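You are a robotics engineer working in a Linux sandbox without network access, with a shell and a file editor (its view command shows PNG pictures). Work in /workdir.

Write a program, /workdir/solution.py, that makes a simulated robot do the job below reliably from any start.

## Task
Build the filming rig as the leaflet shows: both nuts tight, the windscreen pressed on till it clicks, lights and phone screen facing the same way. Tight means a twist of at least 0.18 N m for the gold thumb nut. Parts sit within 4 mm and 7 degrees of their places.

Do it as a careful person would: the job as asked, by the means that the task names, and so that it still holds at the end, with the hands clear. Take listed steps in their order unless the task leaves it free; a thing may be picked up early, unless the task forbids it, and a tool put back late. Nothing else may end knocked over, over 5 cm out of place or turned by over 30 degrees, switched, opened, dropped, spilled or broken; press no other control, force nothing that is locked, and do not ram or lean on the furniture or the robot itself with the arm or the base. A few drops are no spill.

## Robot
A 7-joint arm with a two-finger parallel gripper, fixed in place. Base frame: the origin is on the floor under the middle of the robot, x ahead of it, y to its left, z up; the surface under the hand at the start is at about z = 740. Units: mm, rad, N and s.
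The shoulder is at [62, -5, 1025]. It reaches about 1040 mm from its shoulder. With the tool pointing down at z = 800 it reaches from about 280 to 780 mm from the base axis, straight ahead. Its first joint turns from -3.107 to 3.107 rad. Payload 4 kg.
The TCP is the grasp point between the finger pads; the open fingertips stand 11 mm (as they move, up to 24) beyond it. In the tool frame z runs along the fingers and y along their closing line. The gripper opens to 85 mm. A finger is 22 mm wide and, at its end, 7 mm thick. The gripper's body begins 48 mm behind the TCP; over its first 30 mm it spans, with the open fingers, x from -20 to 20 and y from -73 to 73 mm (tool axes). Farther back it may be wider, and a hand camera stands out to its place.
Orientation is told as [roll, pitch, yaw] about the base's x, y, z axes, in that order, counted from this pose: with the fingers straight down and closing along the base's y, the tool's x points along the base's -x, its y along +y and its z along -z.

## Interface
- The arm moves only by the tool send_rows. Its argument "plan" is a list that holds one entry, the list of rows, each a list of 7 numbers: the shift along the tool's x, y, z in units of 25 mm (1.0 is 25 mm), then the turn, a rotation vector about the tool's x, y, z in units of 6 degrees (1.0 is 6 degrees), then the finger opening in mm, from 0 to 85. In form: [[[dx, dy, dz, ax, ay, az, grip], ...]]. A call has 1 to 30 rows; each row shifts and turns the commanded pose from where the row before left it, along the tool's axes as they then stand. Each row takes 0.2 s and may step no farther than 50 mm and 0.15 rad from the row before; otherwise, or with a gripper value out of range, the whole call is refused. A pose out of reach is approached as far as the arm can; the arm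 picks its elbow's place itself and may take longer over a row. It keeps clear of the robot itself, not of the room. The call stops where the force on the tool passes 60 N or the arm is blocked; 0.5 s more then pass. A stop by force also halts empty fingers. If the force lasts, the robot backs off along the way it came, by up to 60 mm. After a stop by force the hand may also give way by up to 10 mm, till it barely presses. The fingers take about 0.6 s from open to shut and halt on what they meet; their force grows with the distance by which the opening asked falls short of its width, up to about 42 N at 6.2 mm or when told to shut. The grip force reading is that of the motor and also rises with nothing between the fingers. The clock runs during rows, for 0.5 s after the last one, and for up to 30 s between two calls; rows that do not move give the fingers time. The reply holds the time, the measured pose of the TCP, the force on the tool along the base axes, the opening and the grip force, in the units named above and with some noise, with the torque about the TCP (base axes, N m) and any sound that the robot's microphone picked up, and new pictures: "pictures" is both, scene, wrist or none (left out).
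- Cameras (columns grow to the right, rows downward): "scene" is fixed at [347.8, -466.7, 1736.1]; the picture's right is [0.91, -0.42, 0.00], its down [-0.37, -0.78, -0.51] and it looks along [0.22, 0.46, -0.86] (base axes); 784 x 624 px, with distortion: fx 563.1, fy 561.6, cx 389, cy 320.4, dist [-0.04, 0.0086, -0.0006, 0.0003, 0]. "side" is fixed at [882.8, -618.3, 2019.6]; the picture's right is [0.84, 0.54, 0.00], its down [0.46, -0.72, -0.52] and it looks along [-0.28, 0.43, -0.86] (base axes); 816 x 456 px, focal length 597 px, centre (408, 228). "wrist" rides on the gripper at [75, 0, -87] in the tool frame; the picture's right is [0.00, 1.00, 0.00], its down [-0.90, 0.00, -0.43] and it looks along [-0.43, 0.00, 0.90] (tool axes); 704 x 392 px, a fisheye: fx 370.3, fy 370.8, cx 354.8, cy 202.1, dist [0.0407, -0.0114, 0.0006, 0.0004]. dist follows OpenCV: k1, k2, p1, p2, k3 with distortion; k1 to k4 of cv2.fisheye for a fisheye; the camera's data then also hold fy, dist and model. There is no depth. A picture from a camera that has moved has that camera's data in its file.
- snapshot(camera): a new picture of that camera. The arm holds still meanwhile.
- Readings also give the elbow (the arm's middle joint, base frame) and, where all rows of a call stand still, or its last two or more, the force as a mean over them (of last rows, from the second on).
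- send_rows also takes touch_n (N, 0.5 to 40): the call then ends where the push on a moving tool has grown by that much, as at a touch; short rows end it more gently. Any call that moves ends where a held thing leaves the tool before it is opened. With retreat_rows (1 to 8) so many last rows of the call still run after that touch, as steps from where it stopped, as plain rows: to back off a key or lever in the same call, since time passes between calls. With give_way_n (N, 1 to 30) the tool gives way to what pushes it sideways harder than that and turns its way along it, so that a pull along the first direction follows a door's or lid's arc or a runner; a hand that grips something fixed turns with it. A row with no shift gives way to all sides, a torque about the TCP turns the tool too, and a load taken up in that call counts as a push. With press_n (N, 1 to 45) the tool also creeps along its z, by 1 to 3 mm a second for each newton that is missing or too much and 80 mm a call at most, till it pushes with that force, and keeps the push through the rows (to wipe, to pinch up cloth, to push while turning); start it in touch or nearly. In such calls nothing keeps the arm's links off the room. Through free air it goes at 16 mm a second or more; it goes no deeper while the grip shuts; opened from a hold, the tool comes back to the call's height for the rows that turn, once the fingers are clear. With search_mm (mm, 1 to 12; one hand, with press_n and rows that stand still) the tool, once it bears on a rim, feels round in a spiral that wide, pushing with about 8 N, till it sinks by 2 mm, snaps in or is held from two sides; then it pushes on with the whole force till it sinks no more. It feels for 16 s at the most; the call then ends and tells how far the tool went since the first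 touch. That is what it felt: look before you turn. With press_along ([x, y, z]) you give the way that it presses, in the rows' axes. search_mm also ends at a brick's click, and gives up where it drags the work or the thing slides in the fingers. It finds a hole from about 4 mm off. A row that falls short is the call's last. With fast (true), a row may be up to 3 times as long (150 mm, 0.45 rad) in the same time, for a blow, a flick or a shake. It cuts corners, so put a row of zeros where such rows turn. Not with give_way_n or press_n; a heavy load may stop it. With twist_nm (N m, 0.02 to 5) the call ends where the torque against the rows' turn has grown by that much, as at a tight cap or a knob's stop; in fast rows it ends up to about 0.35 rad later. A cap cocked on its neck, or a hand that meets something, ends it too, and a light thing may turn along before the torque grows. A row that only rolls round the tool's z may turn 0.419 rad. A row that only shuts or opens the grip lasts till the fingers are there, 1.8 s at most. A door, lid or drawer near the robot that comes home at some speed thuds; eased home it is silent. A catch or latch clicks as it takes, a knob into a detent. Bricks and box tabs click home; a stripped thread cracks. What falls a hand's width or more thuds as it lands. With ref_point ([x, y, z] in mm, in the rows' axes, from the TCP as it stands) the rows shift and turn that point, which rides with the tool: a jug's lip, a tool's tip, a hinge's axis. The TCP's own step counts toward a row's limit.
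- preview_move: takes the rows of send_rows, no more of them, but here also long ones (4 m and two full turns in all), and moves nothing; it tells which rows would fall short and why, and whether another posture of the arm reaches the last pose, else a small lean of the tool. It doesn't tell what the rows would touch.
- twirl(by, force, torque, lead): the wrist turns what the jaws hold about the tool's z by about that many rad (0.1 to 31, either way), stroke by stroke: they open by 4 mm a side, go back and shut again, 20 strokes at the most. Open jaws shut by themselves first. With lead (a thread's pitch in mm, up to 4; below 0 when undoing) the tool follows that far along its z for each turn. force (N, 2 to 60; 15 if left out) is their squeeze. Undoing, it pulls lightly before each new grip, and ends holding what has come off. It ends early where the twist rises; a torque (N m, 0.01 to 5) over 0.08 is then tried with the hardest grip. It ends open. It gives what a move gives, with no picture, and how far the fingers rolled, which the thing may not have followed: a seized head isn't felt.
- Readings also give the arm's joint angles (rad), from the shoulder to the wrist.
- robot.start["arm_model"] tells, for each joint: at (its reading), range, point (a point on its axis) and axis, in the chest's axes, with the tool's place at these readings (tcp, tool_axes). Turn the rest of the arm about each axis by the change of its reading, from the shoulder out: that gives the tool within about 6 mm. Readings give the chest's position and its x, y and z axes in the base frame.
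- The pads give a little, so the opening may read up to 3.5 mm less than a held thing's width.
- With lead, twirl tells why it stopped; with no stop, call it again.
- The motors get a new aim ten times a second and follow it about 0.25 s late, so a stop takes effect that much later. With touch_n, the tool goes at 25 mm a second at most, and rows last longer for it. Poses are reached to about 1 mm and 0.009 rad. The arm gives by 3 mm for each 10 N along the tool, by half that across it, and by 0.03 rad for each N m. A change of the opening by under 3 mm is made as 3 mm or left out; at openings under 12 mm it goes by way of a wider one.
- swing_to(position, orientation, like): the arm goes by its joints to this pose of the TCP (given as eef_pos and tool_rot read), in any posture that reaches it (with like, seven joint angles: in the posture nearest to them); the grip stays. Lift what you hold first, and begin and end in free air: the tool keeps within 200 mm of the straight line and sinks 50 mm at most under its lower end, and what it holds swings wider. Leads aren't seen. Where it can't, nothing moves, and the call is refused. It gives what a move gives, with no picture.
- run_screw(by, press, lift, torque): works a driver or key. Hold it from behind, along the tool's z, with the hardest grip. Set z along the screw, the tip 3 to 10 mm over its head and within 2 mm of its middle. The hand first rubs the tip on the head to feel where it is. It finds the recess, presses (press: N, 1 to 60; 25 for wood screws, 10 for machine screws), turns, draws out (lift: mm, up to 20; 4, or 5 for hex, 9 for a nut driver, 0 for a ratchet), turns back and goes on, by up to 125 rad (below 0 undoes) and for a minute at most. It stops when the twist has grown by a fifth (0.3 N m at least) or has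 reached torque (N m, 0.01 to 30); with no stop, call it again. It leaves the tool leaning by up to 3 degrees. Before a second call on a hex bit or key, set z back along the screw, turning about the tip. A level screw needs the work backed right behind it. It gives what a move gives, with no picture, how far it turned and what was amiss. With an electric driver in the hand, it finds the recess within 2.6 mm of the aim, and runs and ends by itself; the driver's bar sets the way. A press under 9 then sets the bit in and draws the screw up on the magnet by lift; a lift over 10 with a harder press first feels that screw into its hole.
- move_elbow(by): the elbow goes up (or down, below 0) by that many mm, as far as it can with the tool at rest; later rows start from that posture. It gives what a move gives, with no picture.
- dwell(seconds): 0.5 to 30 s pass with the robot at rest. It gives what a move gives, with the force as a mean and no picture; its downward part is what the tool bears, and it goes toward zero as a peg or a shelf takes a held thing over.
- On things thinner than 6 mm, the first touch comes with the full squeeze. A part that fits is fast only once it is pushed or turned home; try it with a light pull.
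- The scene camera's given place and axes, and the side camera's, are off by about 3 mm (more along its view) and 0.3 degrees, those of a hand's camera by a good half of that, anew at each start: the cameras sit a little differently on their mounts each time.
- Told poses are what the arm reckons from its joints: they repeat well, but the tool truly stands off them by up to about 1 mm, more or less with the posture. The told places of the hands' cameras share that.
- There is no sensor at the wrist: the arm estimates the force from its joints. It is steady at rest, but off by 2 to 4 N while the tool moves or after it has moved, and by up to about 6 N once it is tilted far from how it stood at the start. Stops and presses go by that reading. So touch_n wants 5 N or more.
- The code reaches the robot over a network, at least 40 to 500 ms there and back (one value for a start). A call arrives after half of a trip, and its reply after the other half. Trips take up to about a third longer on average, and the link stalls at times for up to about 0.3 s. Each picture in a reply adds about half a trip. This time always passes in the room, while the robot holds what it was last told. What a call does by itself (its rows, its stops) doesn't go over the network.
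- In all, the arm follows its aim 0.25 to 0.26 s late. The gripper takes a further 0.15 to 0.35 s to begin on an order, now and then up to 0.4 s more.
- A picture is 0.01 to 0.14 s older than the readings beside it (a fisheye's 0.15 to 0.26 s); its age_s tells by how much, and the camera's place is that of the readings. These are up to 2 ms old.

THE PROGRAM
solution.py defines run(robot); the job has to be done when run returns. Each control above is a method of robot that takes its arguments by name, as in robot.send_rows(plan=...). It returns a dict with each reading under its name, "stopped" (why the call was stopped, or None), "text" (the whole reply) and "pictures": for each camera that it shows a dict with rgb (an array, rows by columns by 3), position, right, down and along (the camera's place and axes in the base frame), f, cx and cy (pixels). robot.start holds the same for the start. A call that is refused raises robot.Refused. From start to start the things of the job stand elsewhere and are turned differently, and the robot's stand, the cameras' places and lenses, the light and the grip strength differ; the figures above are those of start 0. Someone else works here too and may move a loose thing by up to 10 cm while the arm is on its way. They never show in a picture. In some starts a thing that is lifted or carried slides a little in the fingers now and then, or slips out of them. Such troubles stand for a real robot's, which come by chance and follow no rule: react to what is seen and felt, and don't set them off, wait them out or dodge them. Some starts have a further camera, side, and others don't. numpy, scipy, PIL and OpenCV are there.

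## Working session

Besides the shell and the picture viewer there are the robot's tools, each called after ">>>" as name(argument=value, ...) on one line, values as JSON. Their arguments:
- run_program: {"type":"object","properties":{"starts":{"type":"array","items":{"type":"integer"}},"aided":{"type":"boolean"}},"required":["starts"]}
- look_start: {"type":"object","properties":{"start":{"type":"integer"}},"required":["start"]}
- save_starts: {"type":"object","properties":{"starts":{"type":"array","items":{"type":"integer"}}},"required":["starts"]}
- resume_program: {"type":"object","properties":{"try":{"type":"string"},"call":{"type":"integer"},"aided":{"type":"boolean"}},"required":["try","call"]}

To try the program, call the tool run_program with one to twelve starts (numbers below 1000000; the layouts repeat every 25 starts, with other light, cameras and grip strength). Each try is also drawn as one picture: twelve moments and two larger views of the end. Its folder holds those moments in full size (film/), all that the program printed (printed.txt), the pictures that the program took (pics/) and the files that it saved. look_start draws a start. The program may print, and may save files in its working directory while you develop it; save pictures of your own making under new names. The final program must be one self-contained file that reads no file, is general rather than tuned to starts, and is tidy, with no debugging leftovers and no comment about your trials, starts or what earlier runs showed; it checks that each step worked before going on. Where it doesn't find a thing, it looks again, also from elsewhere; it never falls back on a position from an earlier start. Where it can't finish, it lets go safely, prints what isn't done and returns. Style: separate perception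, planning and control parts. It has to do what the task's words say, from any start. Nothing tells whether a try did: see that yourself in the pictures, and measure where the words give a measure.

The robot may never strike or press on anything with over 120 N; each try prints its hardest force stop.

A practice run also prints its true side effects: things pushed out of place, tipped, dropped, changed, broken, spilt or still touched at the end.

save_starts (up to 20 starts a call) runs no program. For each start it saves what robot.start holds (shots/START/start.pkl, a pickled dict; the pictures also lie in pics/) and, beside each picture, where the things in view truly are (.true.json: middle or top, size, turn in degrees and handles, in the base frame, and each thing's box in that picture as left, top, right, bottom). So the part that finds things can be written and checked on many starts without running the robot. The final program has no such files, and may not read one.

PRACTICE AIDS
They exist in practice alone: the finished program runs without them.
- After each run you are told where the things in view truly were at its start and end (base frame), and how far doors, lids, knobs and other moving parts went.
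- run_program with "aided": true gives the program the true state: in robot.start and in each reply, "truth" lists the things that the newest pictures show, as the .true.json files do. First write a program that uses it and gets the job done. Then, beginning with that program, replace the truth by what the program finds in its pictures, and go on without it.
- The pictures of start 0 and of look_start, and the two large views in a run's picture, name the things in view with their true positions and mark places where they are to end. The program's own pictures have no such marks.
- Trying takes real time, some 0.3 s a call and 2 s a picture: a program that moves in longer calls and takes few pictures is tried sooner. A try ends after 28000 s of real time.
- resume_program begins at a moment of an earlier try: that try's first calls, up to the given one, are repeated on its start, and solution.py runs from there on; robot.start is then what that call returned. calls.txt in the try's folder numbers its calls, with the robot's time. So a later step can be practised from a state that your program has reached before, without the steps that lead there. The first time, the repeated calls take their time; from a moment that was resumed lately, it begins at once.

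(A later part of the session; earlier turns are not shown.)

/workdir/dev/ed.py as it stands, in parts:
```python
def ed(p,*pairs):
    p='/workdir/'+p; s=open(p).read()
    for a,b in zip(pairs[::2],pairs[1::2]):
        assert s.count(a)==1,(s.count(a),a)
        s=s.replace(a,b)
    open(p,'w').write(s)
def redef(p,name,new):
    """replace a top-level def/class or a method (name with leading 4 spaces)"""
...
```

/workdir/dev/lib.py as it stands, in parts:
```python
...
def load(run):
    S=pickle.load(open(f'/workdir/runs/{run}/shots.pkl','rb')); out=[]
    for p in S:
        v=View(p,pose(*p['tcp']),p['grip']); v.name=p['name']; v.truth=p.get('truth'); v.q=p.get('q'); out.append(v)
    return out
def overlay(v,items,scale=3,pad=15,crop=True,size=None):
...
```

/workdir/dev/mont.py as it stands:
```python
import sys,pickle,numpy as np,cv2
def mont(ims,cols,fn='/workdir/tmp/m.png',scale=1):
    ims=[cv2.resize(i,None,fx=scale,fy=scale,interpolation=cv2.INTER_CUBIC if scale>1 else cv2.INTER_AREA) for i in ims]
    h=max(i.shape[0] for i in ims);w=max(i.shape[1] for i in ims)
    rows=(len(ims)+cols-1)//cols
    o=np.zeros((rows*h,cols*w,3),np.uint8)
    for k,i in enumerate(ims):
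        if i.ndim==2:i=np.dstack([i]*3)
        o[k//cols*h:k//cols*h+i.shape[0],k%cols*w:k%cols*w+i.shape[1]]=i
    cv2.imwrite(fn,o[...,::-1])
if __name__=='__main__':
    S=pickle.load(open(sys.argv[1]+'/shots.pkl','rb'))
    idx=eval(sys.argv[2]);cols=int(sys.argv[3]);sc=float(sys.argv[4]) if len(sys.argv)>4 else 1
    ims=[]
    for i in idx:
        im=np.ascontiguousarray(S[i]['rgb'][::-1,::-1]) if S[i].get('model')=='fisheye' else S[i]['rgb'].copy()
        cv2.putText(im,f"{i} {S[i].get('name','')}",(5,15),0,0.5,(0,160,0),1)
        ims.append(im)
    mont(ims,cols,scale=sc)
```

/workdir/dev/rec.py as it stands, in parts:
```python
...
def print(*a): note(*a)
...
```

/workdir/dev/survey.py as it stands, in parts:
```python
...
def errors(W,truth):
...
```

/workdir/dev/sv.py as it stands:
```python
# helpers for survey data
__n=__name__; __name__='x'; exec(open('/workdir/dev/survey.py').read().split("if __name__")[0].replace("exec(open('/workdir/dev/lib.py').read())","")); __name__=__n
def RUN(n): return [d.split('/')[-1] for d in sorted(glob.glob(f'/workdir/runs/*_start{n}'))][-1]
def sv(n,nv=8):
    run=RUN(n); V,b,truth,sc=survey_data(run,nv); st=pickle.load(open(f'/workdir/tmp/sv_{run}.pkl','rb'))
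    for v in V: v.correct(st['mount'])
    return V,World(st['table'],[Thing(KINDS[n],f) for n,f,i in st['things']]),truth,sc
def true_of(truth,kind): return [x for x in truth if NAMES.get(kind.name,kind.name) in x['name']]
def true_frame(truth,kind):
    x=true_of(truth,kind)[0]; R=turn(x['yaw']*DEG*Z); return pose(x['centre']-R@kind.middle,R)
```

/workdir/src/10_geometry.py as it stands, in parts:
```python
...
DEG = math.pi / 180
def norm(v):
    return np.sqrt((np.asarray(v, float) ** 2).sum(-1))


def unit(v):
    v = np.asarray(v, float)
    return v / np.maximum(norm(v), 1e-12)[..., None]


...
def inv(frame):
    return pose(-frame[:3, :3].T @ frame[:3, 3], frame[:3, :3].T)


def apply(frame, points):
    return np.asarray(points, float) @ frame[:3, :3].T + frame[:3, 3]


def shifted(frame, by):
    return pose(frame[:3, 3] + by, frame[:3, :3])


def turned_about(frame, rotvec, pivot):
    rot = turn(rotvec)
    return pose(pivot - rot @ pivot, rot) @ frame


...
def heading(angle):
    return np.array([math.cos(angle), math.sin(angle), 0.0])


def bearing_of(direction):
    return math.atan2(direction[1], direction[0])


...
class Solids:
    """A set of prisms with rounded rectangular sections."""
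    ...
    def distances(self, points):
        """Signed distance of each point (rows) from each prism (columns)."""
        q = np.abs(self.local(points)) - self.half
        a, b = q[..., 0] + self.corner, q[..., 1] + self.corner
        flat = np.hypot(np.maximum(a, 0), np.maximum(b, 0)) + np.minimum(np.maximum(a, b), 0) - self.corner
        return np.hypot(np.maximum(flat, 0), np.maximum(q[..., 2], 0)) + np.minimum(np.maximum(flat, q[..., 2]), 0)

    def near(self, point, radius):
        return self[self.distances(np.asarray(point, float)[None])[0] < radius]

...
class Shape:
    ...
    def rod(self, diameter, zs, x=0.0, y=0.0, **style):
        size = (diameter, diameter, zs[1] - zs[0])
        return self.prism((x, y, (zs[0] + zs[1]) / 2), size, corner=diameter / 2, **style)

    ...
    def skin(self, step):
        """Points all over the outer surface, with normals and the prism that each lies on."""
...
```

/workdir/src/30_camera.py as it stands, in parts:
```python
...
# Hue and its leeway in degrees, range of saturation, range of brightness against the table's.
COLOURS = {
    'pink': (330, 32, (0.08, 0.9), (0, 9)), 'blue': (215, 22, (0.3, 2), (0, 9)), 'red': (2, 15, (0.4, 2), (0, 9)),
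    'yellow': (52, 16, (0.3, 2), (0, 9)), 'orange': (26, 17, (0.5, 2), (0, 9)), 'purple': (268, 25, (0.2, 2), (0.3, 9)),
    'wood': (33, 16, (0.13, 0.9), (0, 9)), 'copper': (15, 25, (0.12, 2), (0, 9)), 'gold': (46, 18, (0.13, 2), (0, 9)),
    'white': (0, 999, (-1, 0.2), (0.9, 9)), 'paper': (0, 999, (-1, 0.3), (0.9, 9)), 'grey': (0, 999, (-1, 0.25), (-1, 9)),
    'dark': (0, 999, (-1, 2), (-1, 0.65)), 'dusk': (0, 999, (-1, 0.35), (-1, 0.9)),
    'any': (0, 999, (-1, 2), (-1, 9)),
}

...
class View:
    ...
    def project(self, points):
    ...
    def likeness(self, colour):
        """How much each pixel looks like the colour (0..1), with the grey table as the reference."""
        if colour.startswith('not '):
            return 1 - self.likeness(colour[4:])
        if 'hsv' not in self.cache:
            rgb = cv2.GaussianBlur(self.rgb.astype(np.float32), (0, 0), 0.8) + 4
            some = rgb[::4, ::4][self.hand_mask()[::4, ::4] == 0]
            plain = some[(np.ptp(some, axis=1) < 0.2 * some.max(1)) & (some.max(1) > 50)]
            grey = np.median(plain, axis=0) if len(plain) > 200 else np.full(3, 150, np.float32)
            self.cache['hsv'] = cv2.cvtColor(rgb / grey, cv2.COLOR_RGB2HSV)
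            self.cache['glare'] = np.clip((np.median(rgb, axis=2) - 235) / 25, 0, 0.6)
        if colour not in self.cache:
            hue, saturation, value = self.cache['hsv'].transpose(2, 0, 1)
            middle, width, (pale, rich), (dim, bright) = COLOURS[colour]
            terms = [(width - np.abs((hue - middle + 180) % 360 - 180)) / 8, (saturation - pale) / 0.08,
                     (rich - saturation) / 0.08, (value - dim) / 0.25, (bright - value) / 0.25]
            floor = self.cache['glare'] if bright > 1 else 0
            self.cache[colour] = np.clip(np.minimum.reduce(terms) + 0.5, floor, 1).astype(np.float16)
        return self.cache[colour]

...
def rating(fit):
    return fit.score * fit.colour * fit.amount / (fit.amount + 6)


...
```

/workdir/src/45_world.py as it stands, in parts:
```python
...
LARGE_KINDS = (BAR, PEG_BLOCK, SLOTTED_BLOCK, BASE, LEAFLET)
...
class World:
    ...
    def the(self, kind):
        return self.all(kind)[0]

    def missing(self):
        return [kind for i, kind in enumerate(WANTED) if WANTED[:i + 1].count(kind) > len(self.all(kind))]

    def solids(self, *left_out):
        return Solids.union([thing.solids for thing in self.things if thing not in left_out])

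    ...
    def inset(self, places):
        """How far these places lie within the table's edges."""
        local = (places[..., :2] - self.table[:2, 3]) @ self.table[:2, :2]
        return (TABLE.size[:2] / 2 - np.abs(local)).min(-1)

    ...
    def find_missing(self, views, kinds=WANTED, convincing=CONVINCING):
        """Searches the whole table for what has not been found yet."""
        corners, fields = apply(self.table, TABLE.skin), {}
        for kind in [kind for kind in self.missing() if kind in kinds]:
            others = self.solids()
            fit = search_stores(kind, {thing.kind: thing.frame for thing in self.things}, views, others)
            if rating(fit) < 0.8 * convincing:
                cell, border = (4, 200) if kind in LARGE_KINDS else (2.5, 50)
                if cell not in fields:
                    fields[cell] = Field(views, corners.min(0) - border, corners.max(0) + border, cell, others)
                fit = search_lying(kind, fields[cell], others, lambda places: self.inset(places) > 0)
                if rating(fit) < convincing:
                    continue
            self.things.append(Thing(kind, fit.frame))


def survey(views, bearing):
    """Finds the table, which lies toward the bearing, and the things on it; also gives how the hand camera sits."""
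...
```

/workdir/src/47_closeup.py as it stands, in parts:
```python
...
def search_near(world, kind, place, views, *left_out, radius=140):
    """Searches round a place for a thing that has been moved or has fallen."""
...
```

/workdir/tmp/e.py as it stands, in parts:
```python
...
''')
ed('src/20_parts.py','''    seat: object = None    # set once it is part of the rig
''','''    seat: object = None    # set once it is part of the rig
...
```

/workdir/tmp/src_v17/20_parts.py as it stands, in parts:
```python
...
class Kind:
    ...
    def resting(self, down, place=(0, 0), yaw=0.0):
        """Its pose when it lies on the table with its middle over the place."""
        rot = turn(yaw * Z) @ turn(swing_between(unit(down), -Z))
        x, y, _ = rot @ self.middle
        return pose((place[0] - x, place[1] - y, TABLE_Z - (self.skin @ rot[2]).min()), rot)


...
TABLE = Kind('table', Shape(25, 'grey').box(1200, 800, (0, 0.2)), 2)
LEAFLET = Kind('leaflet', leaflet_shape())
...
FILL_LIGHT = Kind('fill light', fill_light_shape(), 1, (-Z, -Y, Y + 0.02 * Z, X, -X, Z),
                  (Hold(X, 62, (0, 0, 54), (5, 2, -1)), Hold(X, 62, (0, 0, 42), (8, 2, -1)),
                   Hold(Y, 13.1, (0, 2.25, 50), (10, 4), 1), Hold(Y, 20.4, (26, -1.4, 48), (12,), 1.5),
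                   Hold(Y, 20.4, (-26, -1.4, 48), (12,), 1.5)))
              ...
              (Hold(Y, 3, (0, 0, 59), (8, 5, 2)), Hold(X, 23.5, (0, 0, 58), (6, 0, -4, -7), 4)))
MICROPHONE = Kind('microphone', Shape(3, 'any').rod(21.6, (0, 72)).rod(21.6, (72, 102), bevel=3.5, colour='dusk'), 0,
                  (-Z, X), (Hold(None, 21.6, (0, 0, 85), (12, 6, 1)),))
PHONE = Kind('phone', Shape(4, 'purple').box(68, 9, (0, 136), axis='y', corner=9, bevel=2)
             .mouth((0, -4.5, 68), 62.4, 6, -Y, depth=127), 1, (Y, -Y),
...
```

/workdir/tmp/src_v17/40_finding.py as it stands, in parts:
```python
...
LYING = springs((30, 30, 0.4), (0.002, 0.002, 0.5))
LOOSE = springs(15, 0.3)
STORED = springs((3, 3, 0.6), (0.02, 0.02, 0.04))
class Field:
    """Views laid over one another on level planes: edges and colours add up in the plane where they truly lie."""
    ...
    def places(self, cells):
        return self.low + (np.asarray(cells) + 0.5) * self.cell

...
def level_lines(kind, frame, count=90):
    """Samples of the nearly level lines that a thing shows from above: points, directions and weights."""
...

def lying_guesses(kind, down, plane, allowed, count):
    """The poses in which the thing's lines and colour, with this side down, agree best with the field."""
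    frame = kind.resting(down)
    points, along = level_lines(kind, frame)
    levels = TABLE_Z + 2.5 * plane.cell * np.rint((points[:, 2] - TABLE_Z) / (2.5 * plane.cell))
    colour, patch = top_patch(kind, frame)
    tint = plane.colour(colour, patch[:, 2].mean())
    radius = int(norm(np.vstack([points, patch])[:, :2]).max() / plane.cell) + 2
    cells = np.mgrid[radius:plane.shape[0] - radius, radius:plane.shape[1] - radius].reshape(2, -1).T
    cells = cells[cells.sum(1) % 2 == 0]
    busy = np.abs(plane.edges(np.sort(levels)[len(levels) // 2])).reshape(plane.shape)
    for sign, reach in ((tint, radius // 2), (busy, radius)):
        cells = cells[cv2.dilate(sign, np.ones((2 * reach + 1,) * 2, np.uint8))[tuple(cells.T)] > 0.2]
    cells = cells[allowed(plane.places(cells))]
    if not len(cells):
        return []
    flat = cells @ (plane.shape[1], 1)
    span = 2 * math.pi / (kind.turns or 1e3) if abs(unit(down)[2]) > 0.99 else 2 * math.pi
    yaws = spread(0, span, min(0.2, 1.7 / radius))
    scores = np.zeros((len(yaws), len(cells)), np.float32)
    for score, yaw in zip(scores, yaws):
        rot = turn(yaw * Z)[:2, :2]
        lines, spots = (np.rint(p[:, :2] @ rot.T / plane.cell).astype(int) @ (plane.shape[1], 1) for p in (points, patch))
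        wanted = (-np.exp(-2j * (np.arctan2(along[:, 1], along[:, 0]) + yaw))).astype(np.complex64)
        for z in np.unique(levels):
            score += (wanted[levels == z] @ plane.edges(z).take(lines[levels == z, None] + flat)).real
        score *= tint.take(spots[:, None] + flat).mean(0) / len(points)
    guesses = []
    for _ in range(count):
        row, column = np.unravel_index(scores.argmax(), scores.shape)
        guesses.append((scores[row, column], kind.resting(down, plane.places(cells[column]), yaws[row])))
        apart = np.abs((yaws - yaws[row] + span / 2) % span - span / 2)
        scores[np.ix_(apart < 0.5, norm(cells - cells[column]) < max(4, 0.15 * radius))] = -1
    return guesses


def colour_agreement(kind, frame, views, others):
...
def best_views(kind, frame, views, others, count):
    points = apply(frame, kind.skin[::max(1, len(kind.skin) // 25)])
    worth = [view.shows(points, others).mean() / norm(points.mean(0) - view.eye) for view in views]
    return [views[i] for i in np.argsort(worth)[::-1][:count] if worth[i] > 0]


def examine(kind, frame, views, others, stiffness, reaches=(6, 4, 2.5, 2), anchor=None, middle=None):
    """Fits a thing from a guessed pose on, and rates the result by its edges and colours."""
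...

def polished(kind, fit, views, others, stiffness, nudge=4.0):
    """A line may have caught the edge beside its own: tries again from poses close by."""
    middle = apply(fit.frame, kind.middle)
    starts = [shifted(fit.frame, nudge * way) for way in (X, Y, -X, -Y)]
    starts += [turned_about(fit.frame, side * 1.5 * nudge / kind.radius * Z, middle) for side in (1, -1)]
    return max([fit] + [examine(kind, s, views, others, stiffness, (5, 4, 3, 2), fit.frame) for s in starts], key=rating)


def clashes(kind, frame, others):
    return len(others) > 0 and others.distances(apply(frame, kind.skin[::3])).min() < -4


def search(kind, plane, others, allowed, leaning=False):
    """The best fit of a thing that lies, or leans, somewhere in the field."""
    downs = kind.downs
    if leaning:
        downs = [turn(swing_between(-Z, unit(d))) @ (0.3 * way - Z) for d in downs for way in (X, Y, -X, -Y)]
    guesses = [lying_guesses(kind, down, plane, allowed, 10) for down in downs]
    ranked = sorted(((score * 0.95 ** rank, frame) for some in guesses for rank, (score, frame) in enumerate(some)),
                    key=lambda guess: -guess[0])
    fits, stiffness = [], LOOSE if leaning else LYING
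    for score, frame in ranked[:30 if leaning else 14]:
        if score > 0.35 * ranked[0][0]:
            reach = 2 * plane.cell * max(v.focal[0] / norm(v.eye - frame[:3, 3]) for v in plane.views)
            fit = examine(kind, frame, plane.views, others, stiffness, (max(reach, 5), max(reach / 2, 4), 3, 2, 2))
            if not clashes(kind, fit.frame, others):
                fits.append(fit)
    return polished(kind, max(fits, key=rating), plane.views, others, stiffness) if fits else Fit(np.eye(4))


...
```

```bash
cd /workdir && export OMP_NUM_THREADS=1 OPENBLAS_NUM_THREADS=1; cat > tmp/a.py <<'P'
exec(open('/workdir/dev/lib.py').read()); exec(open('/workdir/dev/sv.py').read())
ims=[]; k=LEAFLET
for n in range(100,124):
    V,W,truth,sc=sv(n); f=W.the(k).frame
    if not true_of(truth,k): print(n,'no truth',apply(f,k.middle),bearing_of(f[:3,0])/DEG, rating(examine(k,f,V,W.solids(W.the(k)),LYING))); continue
    T=true_frame(truth,k); o=W.solids(W.the(k))
    print(n,T[:2,3],true_of(truth,k)[0]['yaw'],*['| %.2f %.2f %.0f %s'%(r.score,r.colour,r.amount,(inv(T)@r.frame)[:2,3].round()) for F in (f,T) for r in [examine(k,F,V,o,LYING)]])
    if n in (100,116,117):
        for v in best_views(k,T,V,Solids(),2): ims.append(overlay(v,[(k.shape,T)],crop=False,scale=.8))
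mont(ims,2)
P
python3 tmp/a.py
```

```text
100 [872.  45.] -82.0 | 0.44 0.98 546 [  -3. -191.] | 0.65 0.93 961 [-0. -0.]
101 [862.  19.] -90.0 | 0.70 0.93 857 [1. 1.] | 0.70 0.93 855 [2. 1.]
102 [870. 255.] -89.0 | 0.68 0.92 768 [ 1. -0.] | 0.63 0.91 772 [1. 0.]
103 [845. 341.] -95.0 | 0.69 0.94 847 [ 0. -0.] | 0.64 0.94 848 [1. 0.]
104 [925.  69.] -86.0 | 0.68 0.92 823 [-4.  1.] | 0.69 0.93 825 [0. 1.]
105 [851.  58.] -79.0 | 0.68 0.94 1036 [ 1. -0.] | 0.65 0.93 1041 [1. 0.]
106 [933. 193.] -87.0 | 0.76 0.94 772 [-0.  1.] | 0.69 0.93 780 [-1.  2.]
107 [841. 247.] -93.0 | 0.71 0.94 920 [-1. -0.] | 0.65 0.94 922 [-1.  1.]
108 [836.  88.] -78.0 | 0.45 0.97 589 [ -24. -191.] | 0.65 0.94 1137 [-0.  0.]
109 [865. 195.] -95.0 | 0.72 0.94 983 [-3. -1.] | 0.69 0.93 986 [-3. -1.]
110 [858. 186.] -94.0 | 0.72 0.94 986 [-2. -1.] | 0.67 0.93 988 [-2. -0.]
111 [907. 266.] -79.0 | 0.72 0.93 760 [-1. -0.] | 0.67 0.92 767 [0. 1.]
112 [931.  -6.] -80.0 | 0.66 0.93 802 [ 7. -0.] | 0.60 0.94 807 [3. 0.]
113 [811. 184.] -95.0 | 0.68 0.93 1063 [-1.  0.] | 0.63 0.93 1066 [0. 1.]
114 [875. -32.] -86.0 | 0.71 0.93 836 [-4. -0.] | 0.66 0.92 834 [0. 0.]
115 [836. 323.] -89.0 | 0.68 0.93 887 [-1.  1.] | 0.63 0.93 890 [-1.  2.]
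116 [ 643. -625.] -124.0 | 0.48 0.98 618 [ 119. -536.] | 0.61 0.92 794 [1. 2.]
117 [876.  29.] -88.0 | 0.47 0.88 221 [ 443. -256.] | 0.63 0.93 895 [-1. -0.]
118 [488. 796.] -31.0 | 0.70 0.93 568 [3. 0.] | 0.66 0.93 570 [3. 1.]
119 [875. 263.] -90.0 | 0.72 0.94 815 [ 1. -2.] | 0.65 0.94 825 [-0. -1.]
120 [819. 243.] -96.0 | 0.68 0.94 908 [-1. -1.] | 0.62 0.93 910 [-2. -0.]
121 [886. 160.] -87.0 | 0.60 0.93 879 [8. 1.] | 0.65 0.93 885 [-1.  1.]
122 [936. 110.] -82.0 | 0.73 0.93 838 [-3.  0.] | 0.70 0.93 840 [-2.  1.]
123 [862. 132.] -92.0 | 0.64 1.00 36 [ 419. -221.] | 0.68 0.94 765 [-1.  1.]
```

View /workdir/tmp/m.png

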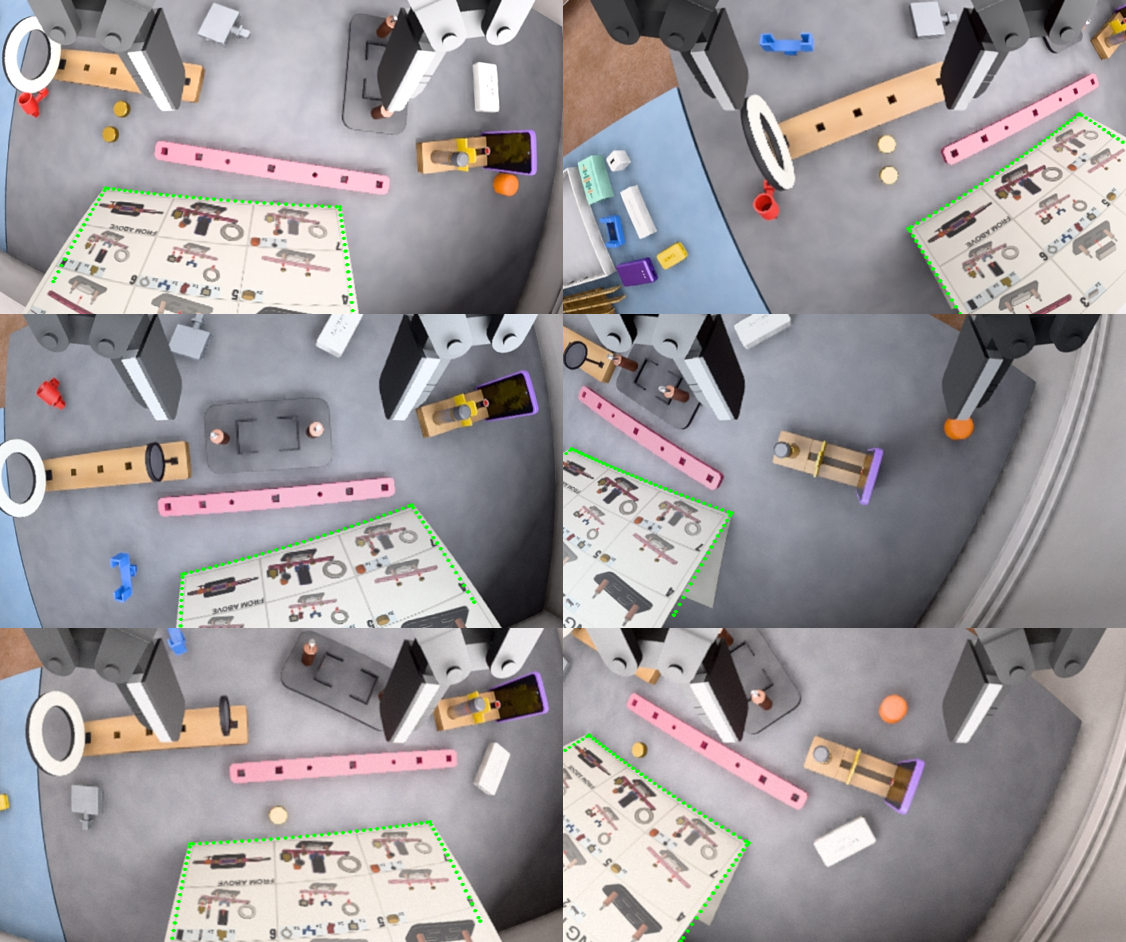

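```bash
cd /workdir && export OMP_NUM_THREADS=1 OPENBLAS_NUM_THREADS=1; cat > tmp/a.py <<'P'
exec(open('/workdir/dev/lib.py').read()); exec(open('/workdir/dev/sv.py').read())
ims=[]; k=FILL_LIGHT
V,W,truth,sc=sv(123,17); print(true_of(truth,k)); T=true_frame(truth,k)
for v in best_views(k,T,V,Solids(),8):
    c=v.project(apply(T,k.middle)).astype(int); r=int(75*370/norm(v.eye-T[:3,3])); im=np.pad(v.rgb,((r,r),(r,r),(0,0)))[c[1]:c[1]+2*r,c[0]:c[0]+2*r]; ims.append(cv2.resize(im,(270,270),interpolation=cv2.INTER_CUBIC))
mont(ims,4)
P
python3 tmp/a.py
```

```text
[{'name': 'grey fill light', 'centre': [667.0, -37.0, 780.0], 'size': [62.0, 22.0, 81.0], 'yaw': -46.0, 'tilt': 17, 'foot_top_z': [732.0, 828.0]}]
```

View /workdir/tmp/m.png

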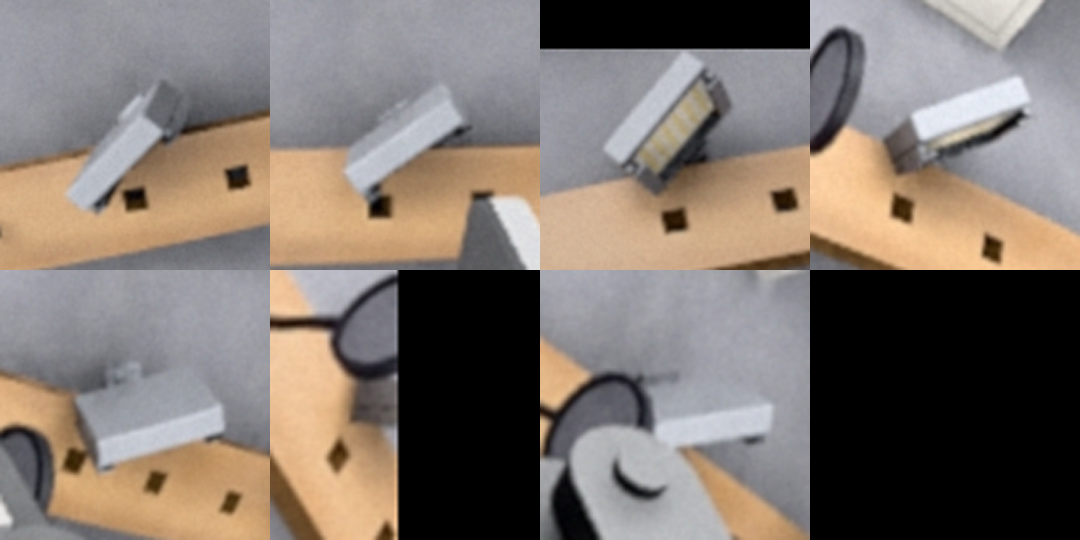

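```bash
cd /workdir && export OMP_NUM_THREADS=1 OPENBLAS_NUM_THREADS=1; python3 - <<'P'
import sys; sys.path.insert(0,'dev')
from ed import *
s=open('src/30_camera.py').read()
a=s.index("COLOURS = {"); b=s.index("}\n",a)
s=s[:a]+"""COLOURS = {
    'pink': (342, 18, (0.08, 0.9), (0, 9)), 'blue': (217, 16, (0.25, 2), (0, 9)), 'red': (3, 11, (0.35, 2), (0, 9)),
    'yellow': (50, 14, (0.3, 2), (0, 9)), 'orange': (23, 12, (0.42, 2), (0, 9)), 'wood': (33, 12, (0.13, 0.9), (0, 9)),
    'purple': (270, 25, (0.15, 2), (0.3, 9)), 'copper': (16, 18, (0.1, 2), (0, 9)), 'gold': (46, 13, (0.13, 2), (0, 9)),
    'white': (0, 999, (-1, 0.15), (0.9, 9)), 'paper': (0, 999, (-1, 0.2), (1.05, 9)),
    'grey': (0, 999, (-1, 0.2), (-1, 9)), 'dark': (0, 999, (-1, 2), (-1, 0.7)), 'dusk': (0, 999, (-1, 0.35), (-1, 0.9)),
    'any': (0, 999, (-1, 2), (-1, 9)),
"""+s[b:]
open('src/30_camera.py','w').write(s)
ed('src/30_camera.py',"""            self.cache['glare'] = np.clip((np.median(rgb, axis=2) - 235) / 25, 0, 0.6)
""","""            self.cache['glare'] = np.clip((np.median(rgb, axis=2) - 235) / 25, 0, 0.6)
            self.cache['bleach'] = np.clip((rgb.max(2) - 215) / 70, 0, 0.6)
""","""            terms = [(width""","""            pale = pale * (1 - self.cache['bleach'])
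            terms = [(width""","""            floor = self.cache['glare'] if bright > 1 else 0
            self.cache[colour] = np.clip(np.minimum.reduce(terms) + 0.5, floor, 1).astype(np.float16)
""","""            least, most = self.cache['glare'] if bright > 1 else 0, 0.75 if colour in ('grey', 'any') else 1
            self.cache[colour] = np.clip(np.minimum.reduce(terms) + 0.5, least, most).astype(np.float16)
""")
ed('src/20_parts.py',""".rod(21.6, (72, 102), bevel=3.5, colour='dusk'), 0,
                  (-Z, X),""",""".rod(21.6, (72, 102), bevel=3.5, colour='dusk')
                  .rod(21, (101, 102.4), weight=0, colour='grey'), 0, (-Z, X),
                 """)
ed('src/40_finding.py',"def lying_guesses(kind, down, plane, allowed, count):\n    \"\"\"The poses","def lying_guesses(kind, down, plane, allowed):\n    \"\"\"Yields the poses",
"""    if not len(cells):
        return []
""","""    if not len(cells):
        return
""","""    guesses = []
    for _ in range(count):
""","""    for _ in range(60):
""","        guesses.append((scores[row, column], kind.resting(down, plane.places(cells[column]), yaws[row])))\n","        yield scores[row, column], kind.resting(down, plane.places(cells[column]), yaws[row])\n",
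""" = -1
    return guesses
""",""" = -1
""")
redef('src/40_finding.py','polished','''
def polished(kind, fit, views, others, stiffness, nudge=4.0):
    """A line may have caught the edge beside its own: tries again from poses close by, as long as that helps."""
    for _ in range(3):
        frame, rot = fit.frame, fit.frame[:3, :3]
        lengthwise = unit(rot[:, (kind.size * norm(rot[:2].T)).argmax()] * (1, 1, 0))
        ways = [np.cross(Z, lengthwise)] + [far * lengthwise for far in ((1, 2.5, 4) if kind.radius > 80 else (1,))]
        starts = [shifted(frame, side * nudge * way) for way in ways for side in (1, -1)]
        starts += [turned_about(frame, side * 1.5 * nudge / kind.radius * Z, apply(frame, kind.middle)) for side in (1, -1)]
        before = rating(fit)
        fit = max([fit] + [examine(kind, start, views, others, stiffness, (5, 4, 3, 2), frame) for start in starts], key=rating)
        if rating(fit) < before + 0.03:
            break
    return fit
''')
redef('src/40_finding.py','clashes','''
def clashes(kind, frame, others, depth=4):
    """Whether a thing at this frame would reach this deep into the other solids."""
    points = np.vstack([kind.skin[::3], kind.shape.solids.centre])
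    return others.near(apply(frame, kind.middle), kind.radius).distances(apply(frame, points)).min(initial=0) < -depth
''')
ed('src/40_finding.py',"""    guesses = [lying_guesses(kind, down, plane, allowed, 10) for down in downs]
""","""    guesses = [itertools.islice((guess for guess in lying_guesses(kind, down, plane, allowed)
                                 if not clashes(kind, guess[1], others, 6)), 10) for down in downs]
""")
ed('src/45_world.py',"""                cell, border = (4, 200) if kind in LARGE_KINDS else (2.5, 50)
""","""                cell, border, inset = (4, 200, 0.7 * kind.size[1]) if kind in LARGE_KINDS else (2.5, 50, 0)
""","lambda places: self.inset(places) > 0)","lambda places: self.inset(places) > inset)")
P
cat > tmp/ph.py <<'P'
exec(open('/workdir/dev/lib.py').read()); exec(open('/workdir/dev/sv.py').read())
# true and phantom ratings
out={}
for n in sys.argv[2:]:
    V,W,truth,sc=sv(n)
    if W.missing() or errors(W,truth): continue
    corners=apply(W.table,TABLE.skin); others=W.solids(); F=Field(V,corners.min(0)-50,corners.max(0)+50,2.5,others)
    for t in W.things:
        r=rating(examine(t.kind,t.frame,V,W.solids(t),STORED,(2,))); p=None
        if t.kind not in LARGE_KINDS: f=search(t.kind,F,others,lambda p:W.inset(p)>0); p=(rating(f),f.score,f.colour,f.amount,apply(f.frame,t.kind.middle),W.inset(f.frame[:3,3]))
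        out.setdefault(t.kind.name,[]).append((n,r,p))
pickle.dump(out,open(sys.argv[1],'wb'))
P
cat > dev/sall.sh <<'P'
#!/bin/bash
cd /workdir; export OMP_NUM_THREADS=1 OPENBLAS_NUM_THREADS=1
python3 dev/survey.py $1 $(cd runs; ls -d 019_*) > tmp/s1.txt 2>&1 &
python3 dev/survey.py $1 $(cd runs; ls -d 020_*) > tmp/s2.txt 2>&1; wait; cat tmp/s1.txt tmp/s2.txt | grep -v 's    | low $'
P
chmod +x dev/sall.sh; dev/sall.sh 8
```

```text
start103 51s  | ERR fill light e1 t-0 y-38 | low 
start112 26s    | low microphone 0.60/0.73
start118 61s MISSING fill light   | low pop shield 0.63/0.59
start120 51s    | low fill light 0.56/0.75
start121 25s MISSING leaflet   | low 
start122 25s  | ERR leaflet e56 t0 y0 | low 
start123 47s MISSING fill light   | low 
```

```bash
cd /workdir && export OMP_NUM_THREADS=1 OPENBLAS_NUM_THREADS=1; (python3 tmp/ph.py tmp/ph.pkl $(seq 100 120) > tmp/ph.txt 2>&1 &) ; cat > tmp/a.py <<'P'
exec(open('/workdir/dev/lib.py').read()); exec(open('/workdir/dev/sv.py').read())
k=LEAFLET
for n in (121,122):
    V,W,truth,sc=sv(n); W.things=[t for t in W.things if t.kind is not k]; T=true_frame(truth,k)
    corners=apply(W.table,TABLE.skin); o=W.solids(); F=Field(V,corners.min(0)-200,corners.max(0)+200,4,o)
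    for s,f in itertools.islice(lying_guesses(k,-Z,F,lambda p:W.inset(p)>134),12):
        r=examine(k,f,V,o,LYING,(7,4,3,2,2)); d=inv(T)@f; print(n,'%.3f'%s,d[:2,3].round(),round(bearing_of(d[:3,0])/DEG),clashes(k,f,o,6),'%.2f %.2f'%(r.score,r.colour),(inv(T)@r.frame)[:2,3].round())
    if n==121: print(level_lines(k,k.resting(-Z))[0].round()[::6].T)
k=FILL_LIGHT; ims=[]
for n in (118,120):
    V,W,truth,sc=sv(n); x=true_of(truth,k)[0]; W.things=[t for t in W.things if t.kind is not k]
    f=max((examine(k,k.resting(-Y,x['centre'][:2],(x['yaw']+a)*DEG),V,W.solids(),LYING) for a in (0,180)),key=rating); print(n,x,f.score,f.colour,f.amount)
    for v in best_views(k,f.frame,V,W.solids(),4): ims.append(overlay(v,[(k.shape,f.frame)],pad=20,size=280))
mont(ims,4)
P
python3 tmp/a.py
```

```text
121 0.338 [ -0. -18.] -3 False 0.31 0.71 [  0. -19.]
121 0.277 [23. 49.] -11 False 0.28 0.78 [25. 48.]
121 0.272 [ 156. -395.] -99 False 0.21 0.73 [ 151. -395.]
121 0.268 [ 5. 18.] -1 False 0.37 0.75 [ 7. 15.]
121 0.234 [  -5. -266.] 177 False 0.28 0.73 [  -1. -263.]
121 0.227 [-159. -374.] 88 False 0.23 0.70 [-153. -375.]
121 0.226 [ -2. -42.] 162 False 0.29 0.79 [ -4. -43.]
121 0.211 [ -12. -386.] -92 False 0.11 0.72 [ -14. -385.]
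121 0.209 [ 40. -12.] -6 False 0.27 0.74 [ 41. -14.]
121 0.201 [  -4. -394.] 94 False 0.15 0.63 [  -3. -391.]
121 0.199 [  58. -270.] 179 False 0.28 0.76 [  61. -265.]
121 0.197 [ 108. -400.] 99 False 0.20 0.70 [ 114. -397.]
[[ 209.  -72.  -48. -180.   24.  209. -209. -192.  209. -108.  210.  210.  209. -210.  209.]
 [  20.  -96.  -96.  -95.  -96.  -18.    3.  -96.    3.  -95.  -31.   20.  -11.   19.  -51.]
 [ 904.  741.  741.  740.  741.  851.  880.  741.  880.  741.  832.  904.  861.  904.  803.]]
122 0.304 [ 0. -9.] 0 False 0.50 0.76 [-1. -6.]
122 0.215 [17. 25.] -5 False 0.33 0.76 [14. 22.]
122 0.205 [-230. -296.] 172 False 0.35 0.71 [-228. -295.]
122 0.196 [-38.   5.] 0 False 0.56 0.73 [-42.   1.]
122 0.188 [  17. -181.] -173 False 0.23 0.75 [  20. -177.]
122 0.186 [-167. -248.] 175 False 0.13 0.62 [-172. -254.]
122 0.185 [  13. -120.] 0 False 0.21 0.70 [  11. -122.]
122 0.182 [-206. -242.] 175 False 0.14 0.63 [-208. -250.]
122 0.175 [ -37. -185.] 175 False 0.20 0.73 [ -36. -186.]
122 0.171 [-266. -295.] 170 False 0.31 0.70 [-263. -290.]
122 0.169 [-143.    3.] 0 False 0.50 0.69 [-143.    1.]
122 0.166 [ 11. -79.] -6 False 0.12 0.76 [ 11. -88.]
118 {'name': 'grey fill light', 'centre': [736.0, 144.0, 751.0], 'size': [62.0, 22.0, 81.0], 'yaw': 128.0, 'tilt': 90, 'foot_top_z': [740.0, 761.0]} 0.4941623307812127 0.7433774834437086 403.21843068392945
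120 {'name': 'grey fill light', 'centre': [439.0, -332.0, 751.0], 'size': [62.0, 22.0, 81.0], 'yaw': -70.0, 'tilt': 90, 'foot_top_z': [740.0, 761.0]} 0.5612446388221543 0.75 529.5167274440096
```

View /workdir/tmp/m.png

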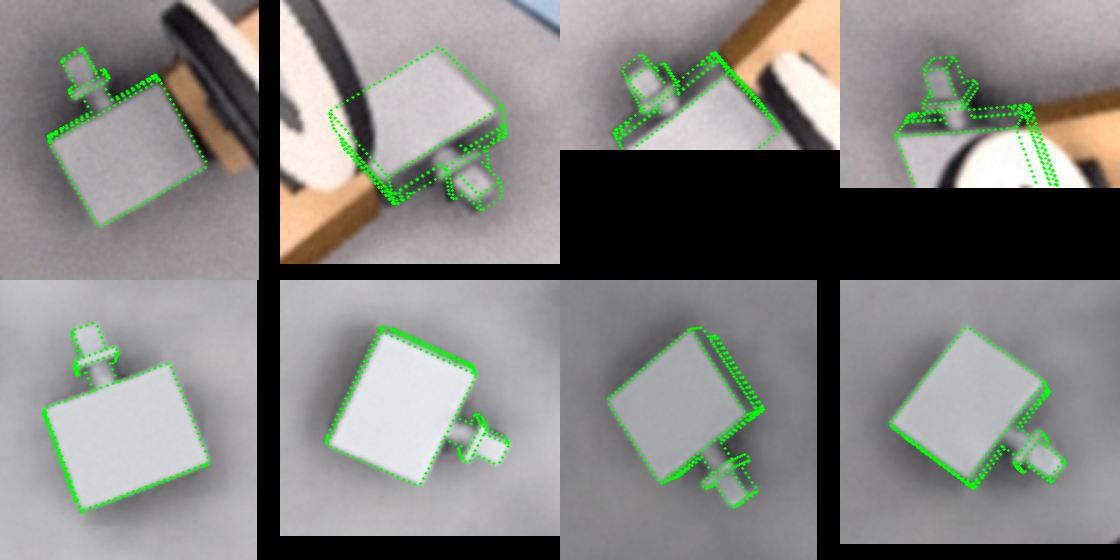

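```bash
cd /workdir && export OMP_NUM_THREADS=1 OPENBLAS_NUM_THREADS=1; cat > tmp/a.py <<'P'
exec(open('/workdir/dev/lib.py').read()); exec(open('/workdir/dev/sv.py').read())
k=FILL_LIGHT
for nv in (8,17):
    V,W,truth,sc=sv(123,nv); x=true_of(truth,k)[0]; o=W.solids(); fits=[]
    for a in range(0,360,45):
        T=turned_about(true_frame(truth,k),17*DEG*heading(a*DEG),np.array(x['centre'])); fits.append(examine(k,T,V,o,LOOSE,(7,5,4,3,2,2)))
    f=max(fits,key=rating); print(f.score,f.colour,f.amount,f.frame[2,:3],apply(f.frame,k.middle)-x['centre'],clashes(k,f.frame,o))
    corners=apply(W.table,TABLE.skin); F=Field(V,corners.min(0)-50,corners.max(0)+50,2.5,o)
    for lean in (0,1):
        t=time.time(); f=search(k,F,o,lambda p:W.inset(p)>0,lean); print(' ',lean,f.score,f.colour,f.amount,f.frame[2,:3],apply(f.frame,k.middle)-x['centre'],time.time()-t)
    f=search_near(W,k,np.array(x['centre']),V); print('  near',f.score,f.colour,f.amount,f.frame[2,:3],apply(f.frame,k.middle)-x['centre'])
P
python3 tmp/a.py; sleep 200; python3 - <<'P'
import pickle,numpy as np
np.set_printoptions(precision=2,suppress=True,linewidth=170)
for k,l in pickle.load(open('/workdir/tmp/ph.pkl','rb')).items():
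    print('%-17s'%k,'true',np.percentile([x[1] for x in l],[0,15,50]),end=' ')
    if l[0][2]: m=max(l,key=lambda x:x[2][0]); print('phantom',np.percentile([x[2][0] for x in l],[50,85,100]),m[0],np.array(m[2][1:4]),m[2][4].round(),round(m[2][5]),end='')
    print()
P
```

```text
0.6469484951002393 0.5862284804835464 362.08913395709385 [0.29 0.   0.96] [ 1.36  0.88 -0.63] False
  0 0.29581849916344155 0.6635963792745778 344.4214143318253 [-0.  0.  1.] [2.33 7.71 0.43] 9.015978813171387
  1 0.4324517510096646 0.75 146.3752222176305 [-0.94 -0.34 -0.05] [-395.81  215.82   -7.3 ] 22.47559905052185
  near 0.646493198039408 0.5859119299686316 359.11850477586034 [0.29 0.   0.96] [ 1.32  0.9  -0.71]
0.6400923995180184 0.5856080792040589 459.3631035398061 [ 0.29 -0.    0.96] [ 1.01  0.72 -0.38] False
  0 0.32737067466803815 0.6512236710650698 416.9460589022108 [-0.  0.  1.] [5.3  4.6  0.82] 8.516007900238037
  1 0.4324517510096646 0.75 146.3752222176305 [-0.94 -0.34 -0.05] [-395.81  215.82   -7.3 ] 22.68241286277771
  near 0.6418116567106152 0.5861375213712019 459.1141095912244 [ 0.29 -0.    0.96] [ 1.02  0.72 -0.41]Traceback (most recent call last):
  File "<stdin>", line 3, in <module>
FileNotFoundError: [Errno 2] No such file or directory: '/workdir/tmp/ph.pkl'
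```

```bash
cd /workdir && cat > tmp/phs.py <<'P'
import pickle,numpy as np
np.set_printoptions(precision=2,suppress=True,linewidth=170)
for k,l in pickle.load(open('/workdir/tmp/ph.pkl','rb')).items():
    print('%-17s'%k,'true',np.percentile([x[1] for x in l],[0,15,50]),end=' ')
    if l[0][2]: m=max(l,key=lambda x:x[2][0]); print('phantom',np.percentile([x[2][0] for x in l],[50,85,100]),m[0],np.array(m[2][1:4]),m[2][4].round(),round(m[2][5]),end='')
    print()
P
for i in $(seq 56); do [ -f tmp/ph.pkl ] && break; sleep 10; done; cat tmp/ph.txt; python3 tmp/phs.py
```

```text
bar               true [0.82 0.84 0.87] 
peg block         true [0.82 0.9  0.92] 
slotted block     true [0.7  0.8  0.85] 
base              true [0.48 0.5  0.53] 
ring light        true [0.63 0.71 0.73] phantom [0.12 0.15 0.19] 108 [ 0.25  0.81 88.55] [974. 619. 750.] 16
pop shield        true [0.49 0.55 0.58] phantom [0.25 0.3  0.34] 108 [ 0.38  1.   52.99] [987. 669. 745.] 6
phone             true [0.55 0.62 0.67] phantom [0.18 0.21 0.23] 107 [  0.28   0.86 146.64] [ 283. -392.  744.] 35
light filter      true [0.51 0.56 0.62] phantom [0.03 0.08 0.11] 107 [  0.32   0.37 170.52] [281. 216. 742.] -1
microphone        true [0.42 0.5  0.54] phantom [0.26 0.32 0.46] 116 [ 0.62  0.83 49.53] [ 949. -112.  751.] -5
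phone cradle      true [0.62 0.65 0.69] phantom [0.12 0.16 0.26] 115 [  0.33   0.79 215.85] [ 434. -415.  778.] 18
microphone mount  true [0.59 0.61 0.66] phantom [0.04 0.06 0.15] 110 [ 0.33  0.5  45.06] [1057. -138.  753.] -9
windscreen        true [0.68 0.71 0.75] phantom [0.12 0.2  0.37] 120 [ 0.52  0.85 27.53] [230. 273. 760.] -17
thumb nut         true [0.6  0.7  0.75] phantom [0.21 0.32 0.41] 115 [ 0.61  0.78 34.73] [ 418. -422.  754.] -7
leaflet           true [0.5  0.52 0.54] 
battery           true [0.61 0.71 0.76] phantom [0.21 0.29 0.37] 107 [  0.42   0.94 105.92] [259. 205. 763.] 23
fill light        true [0.42 0.47 0.5 ] phantom [0.19 0.21 0.32] 114 [  0.45   0.75 156.18] [257. 211. 771.] 11
```

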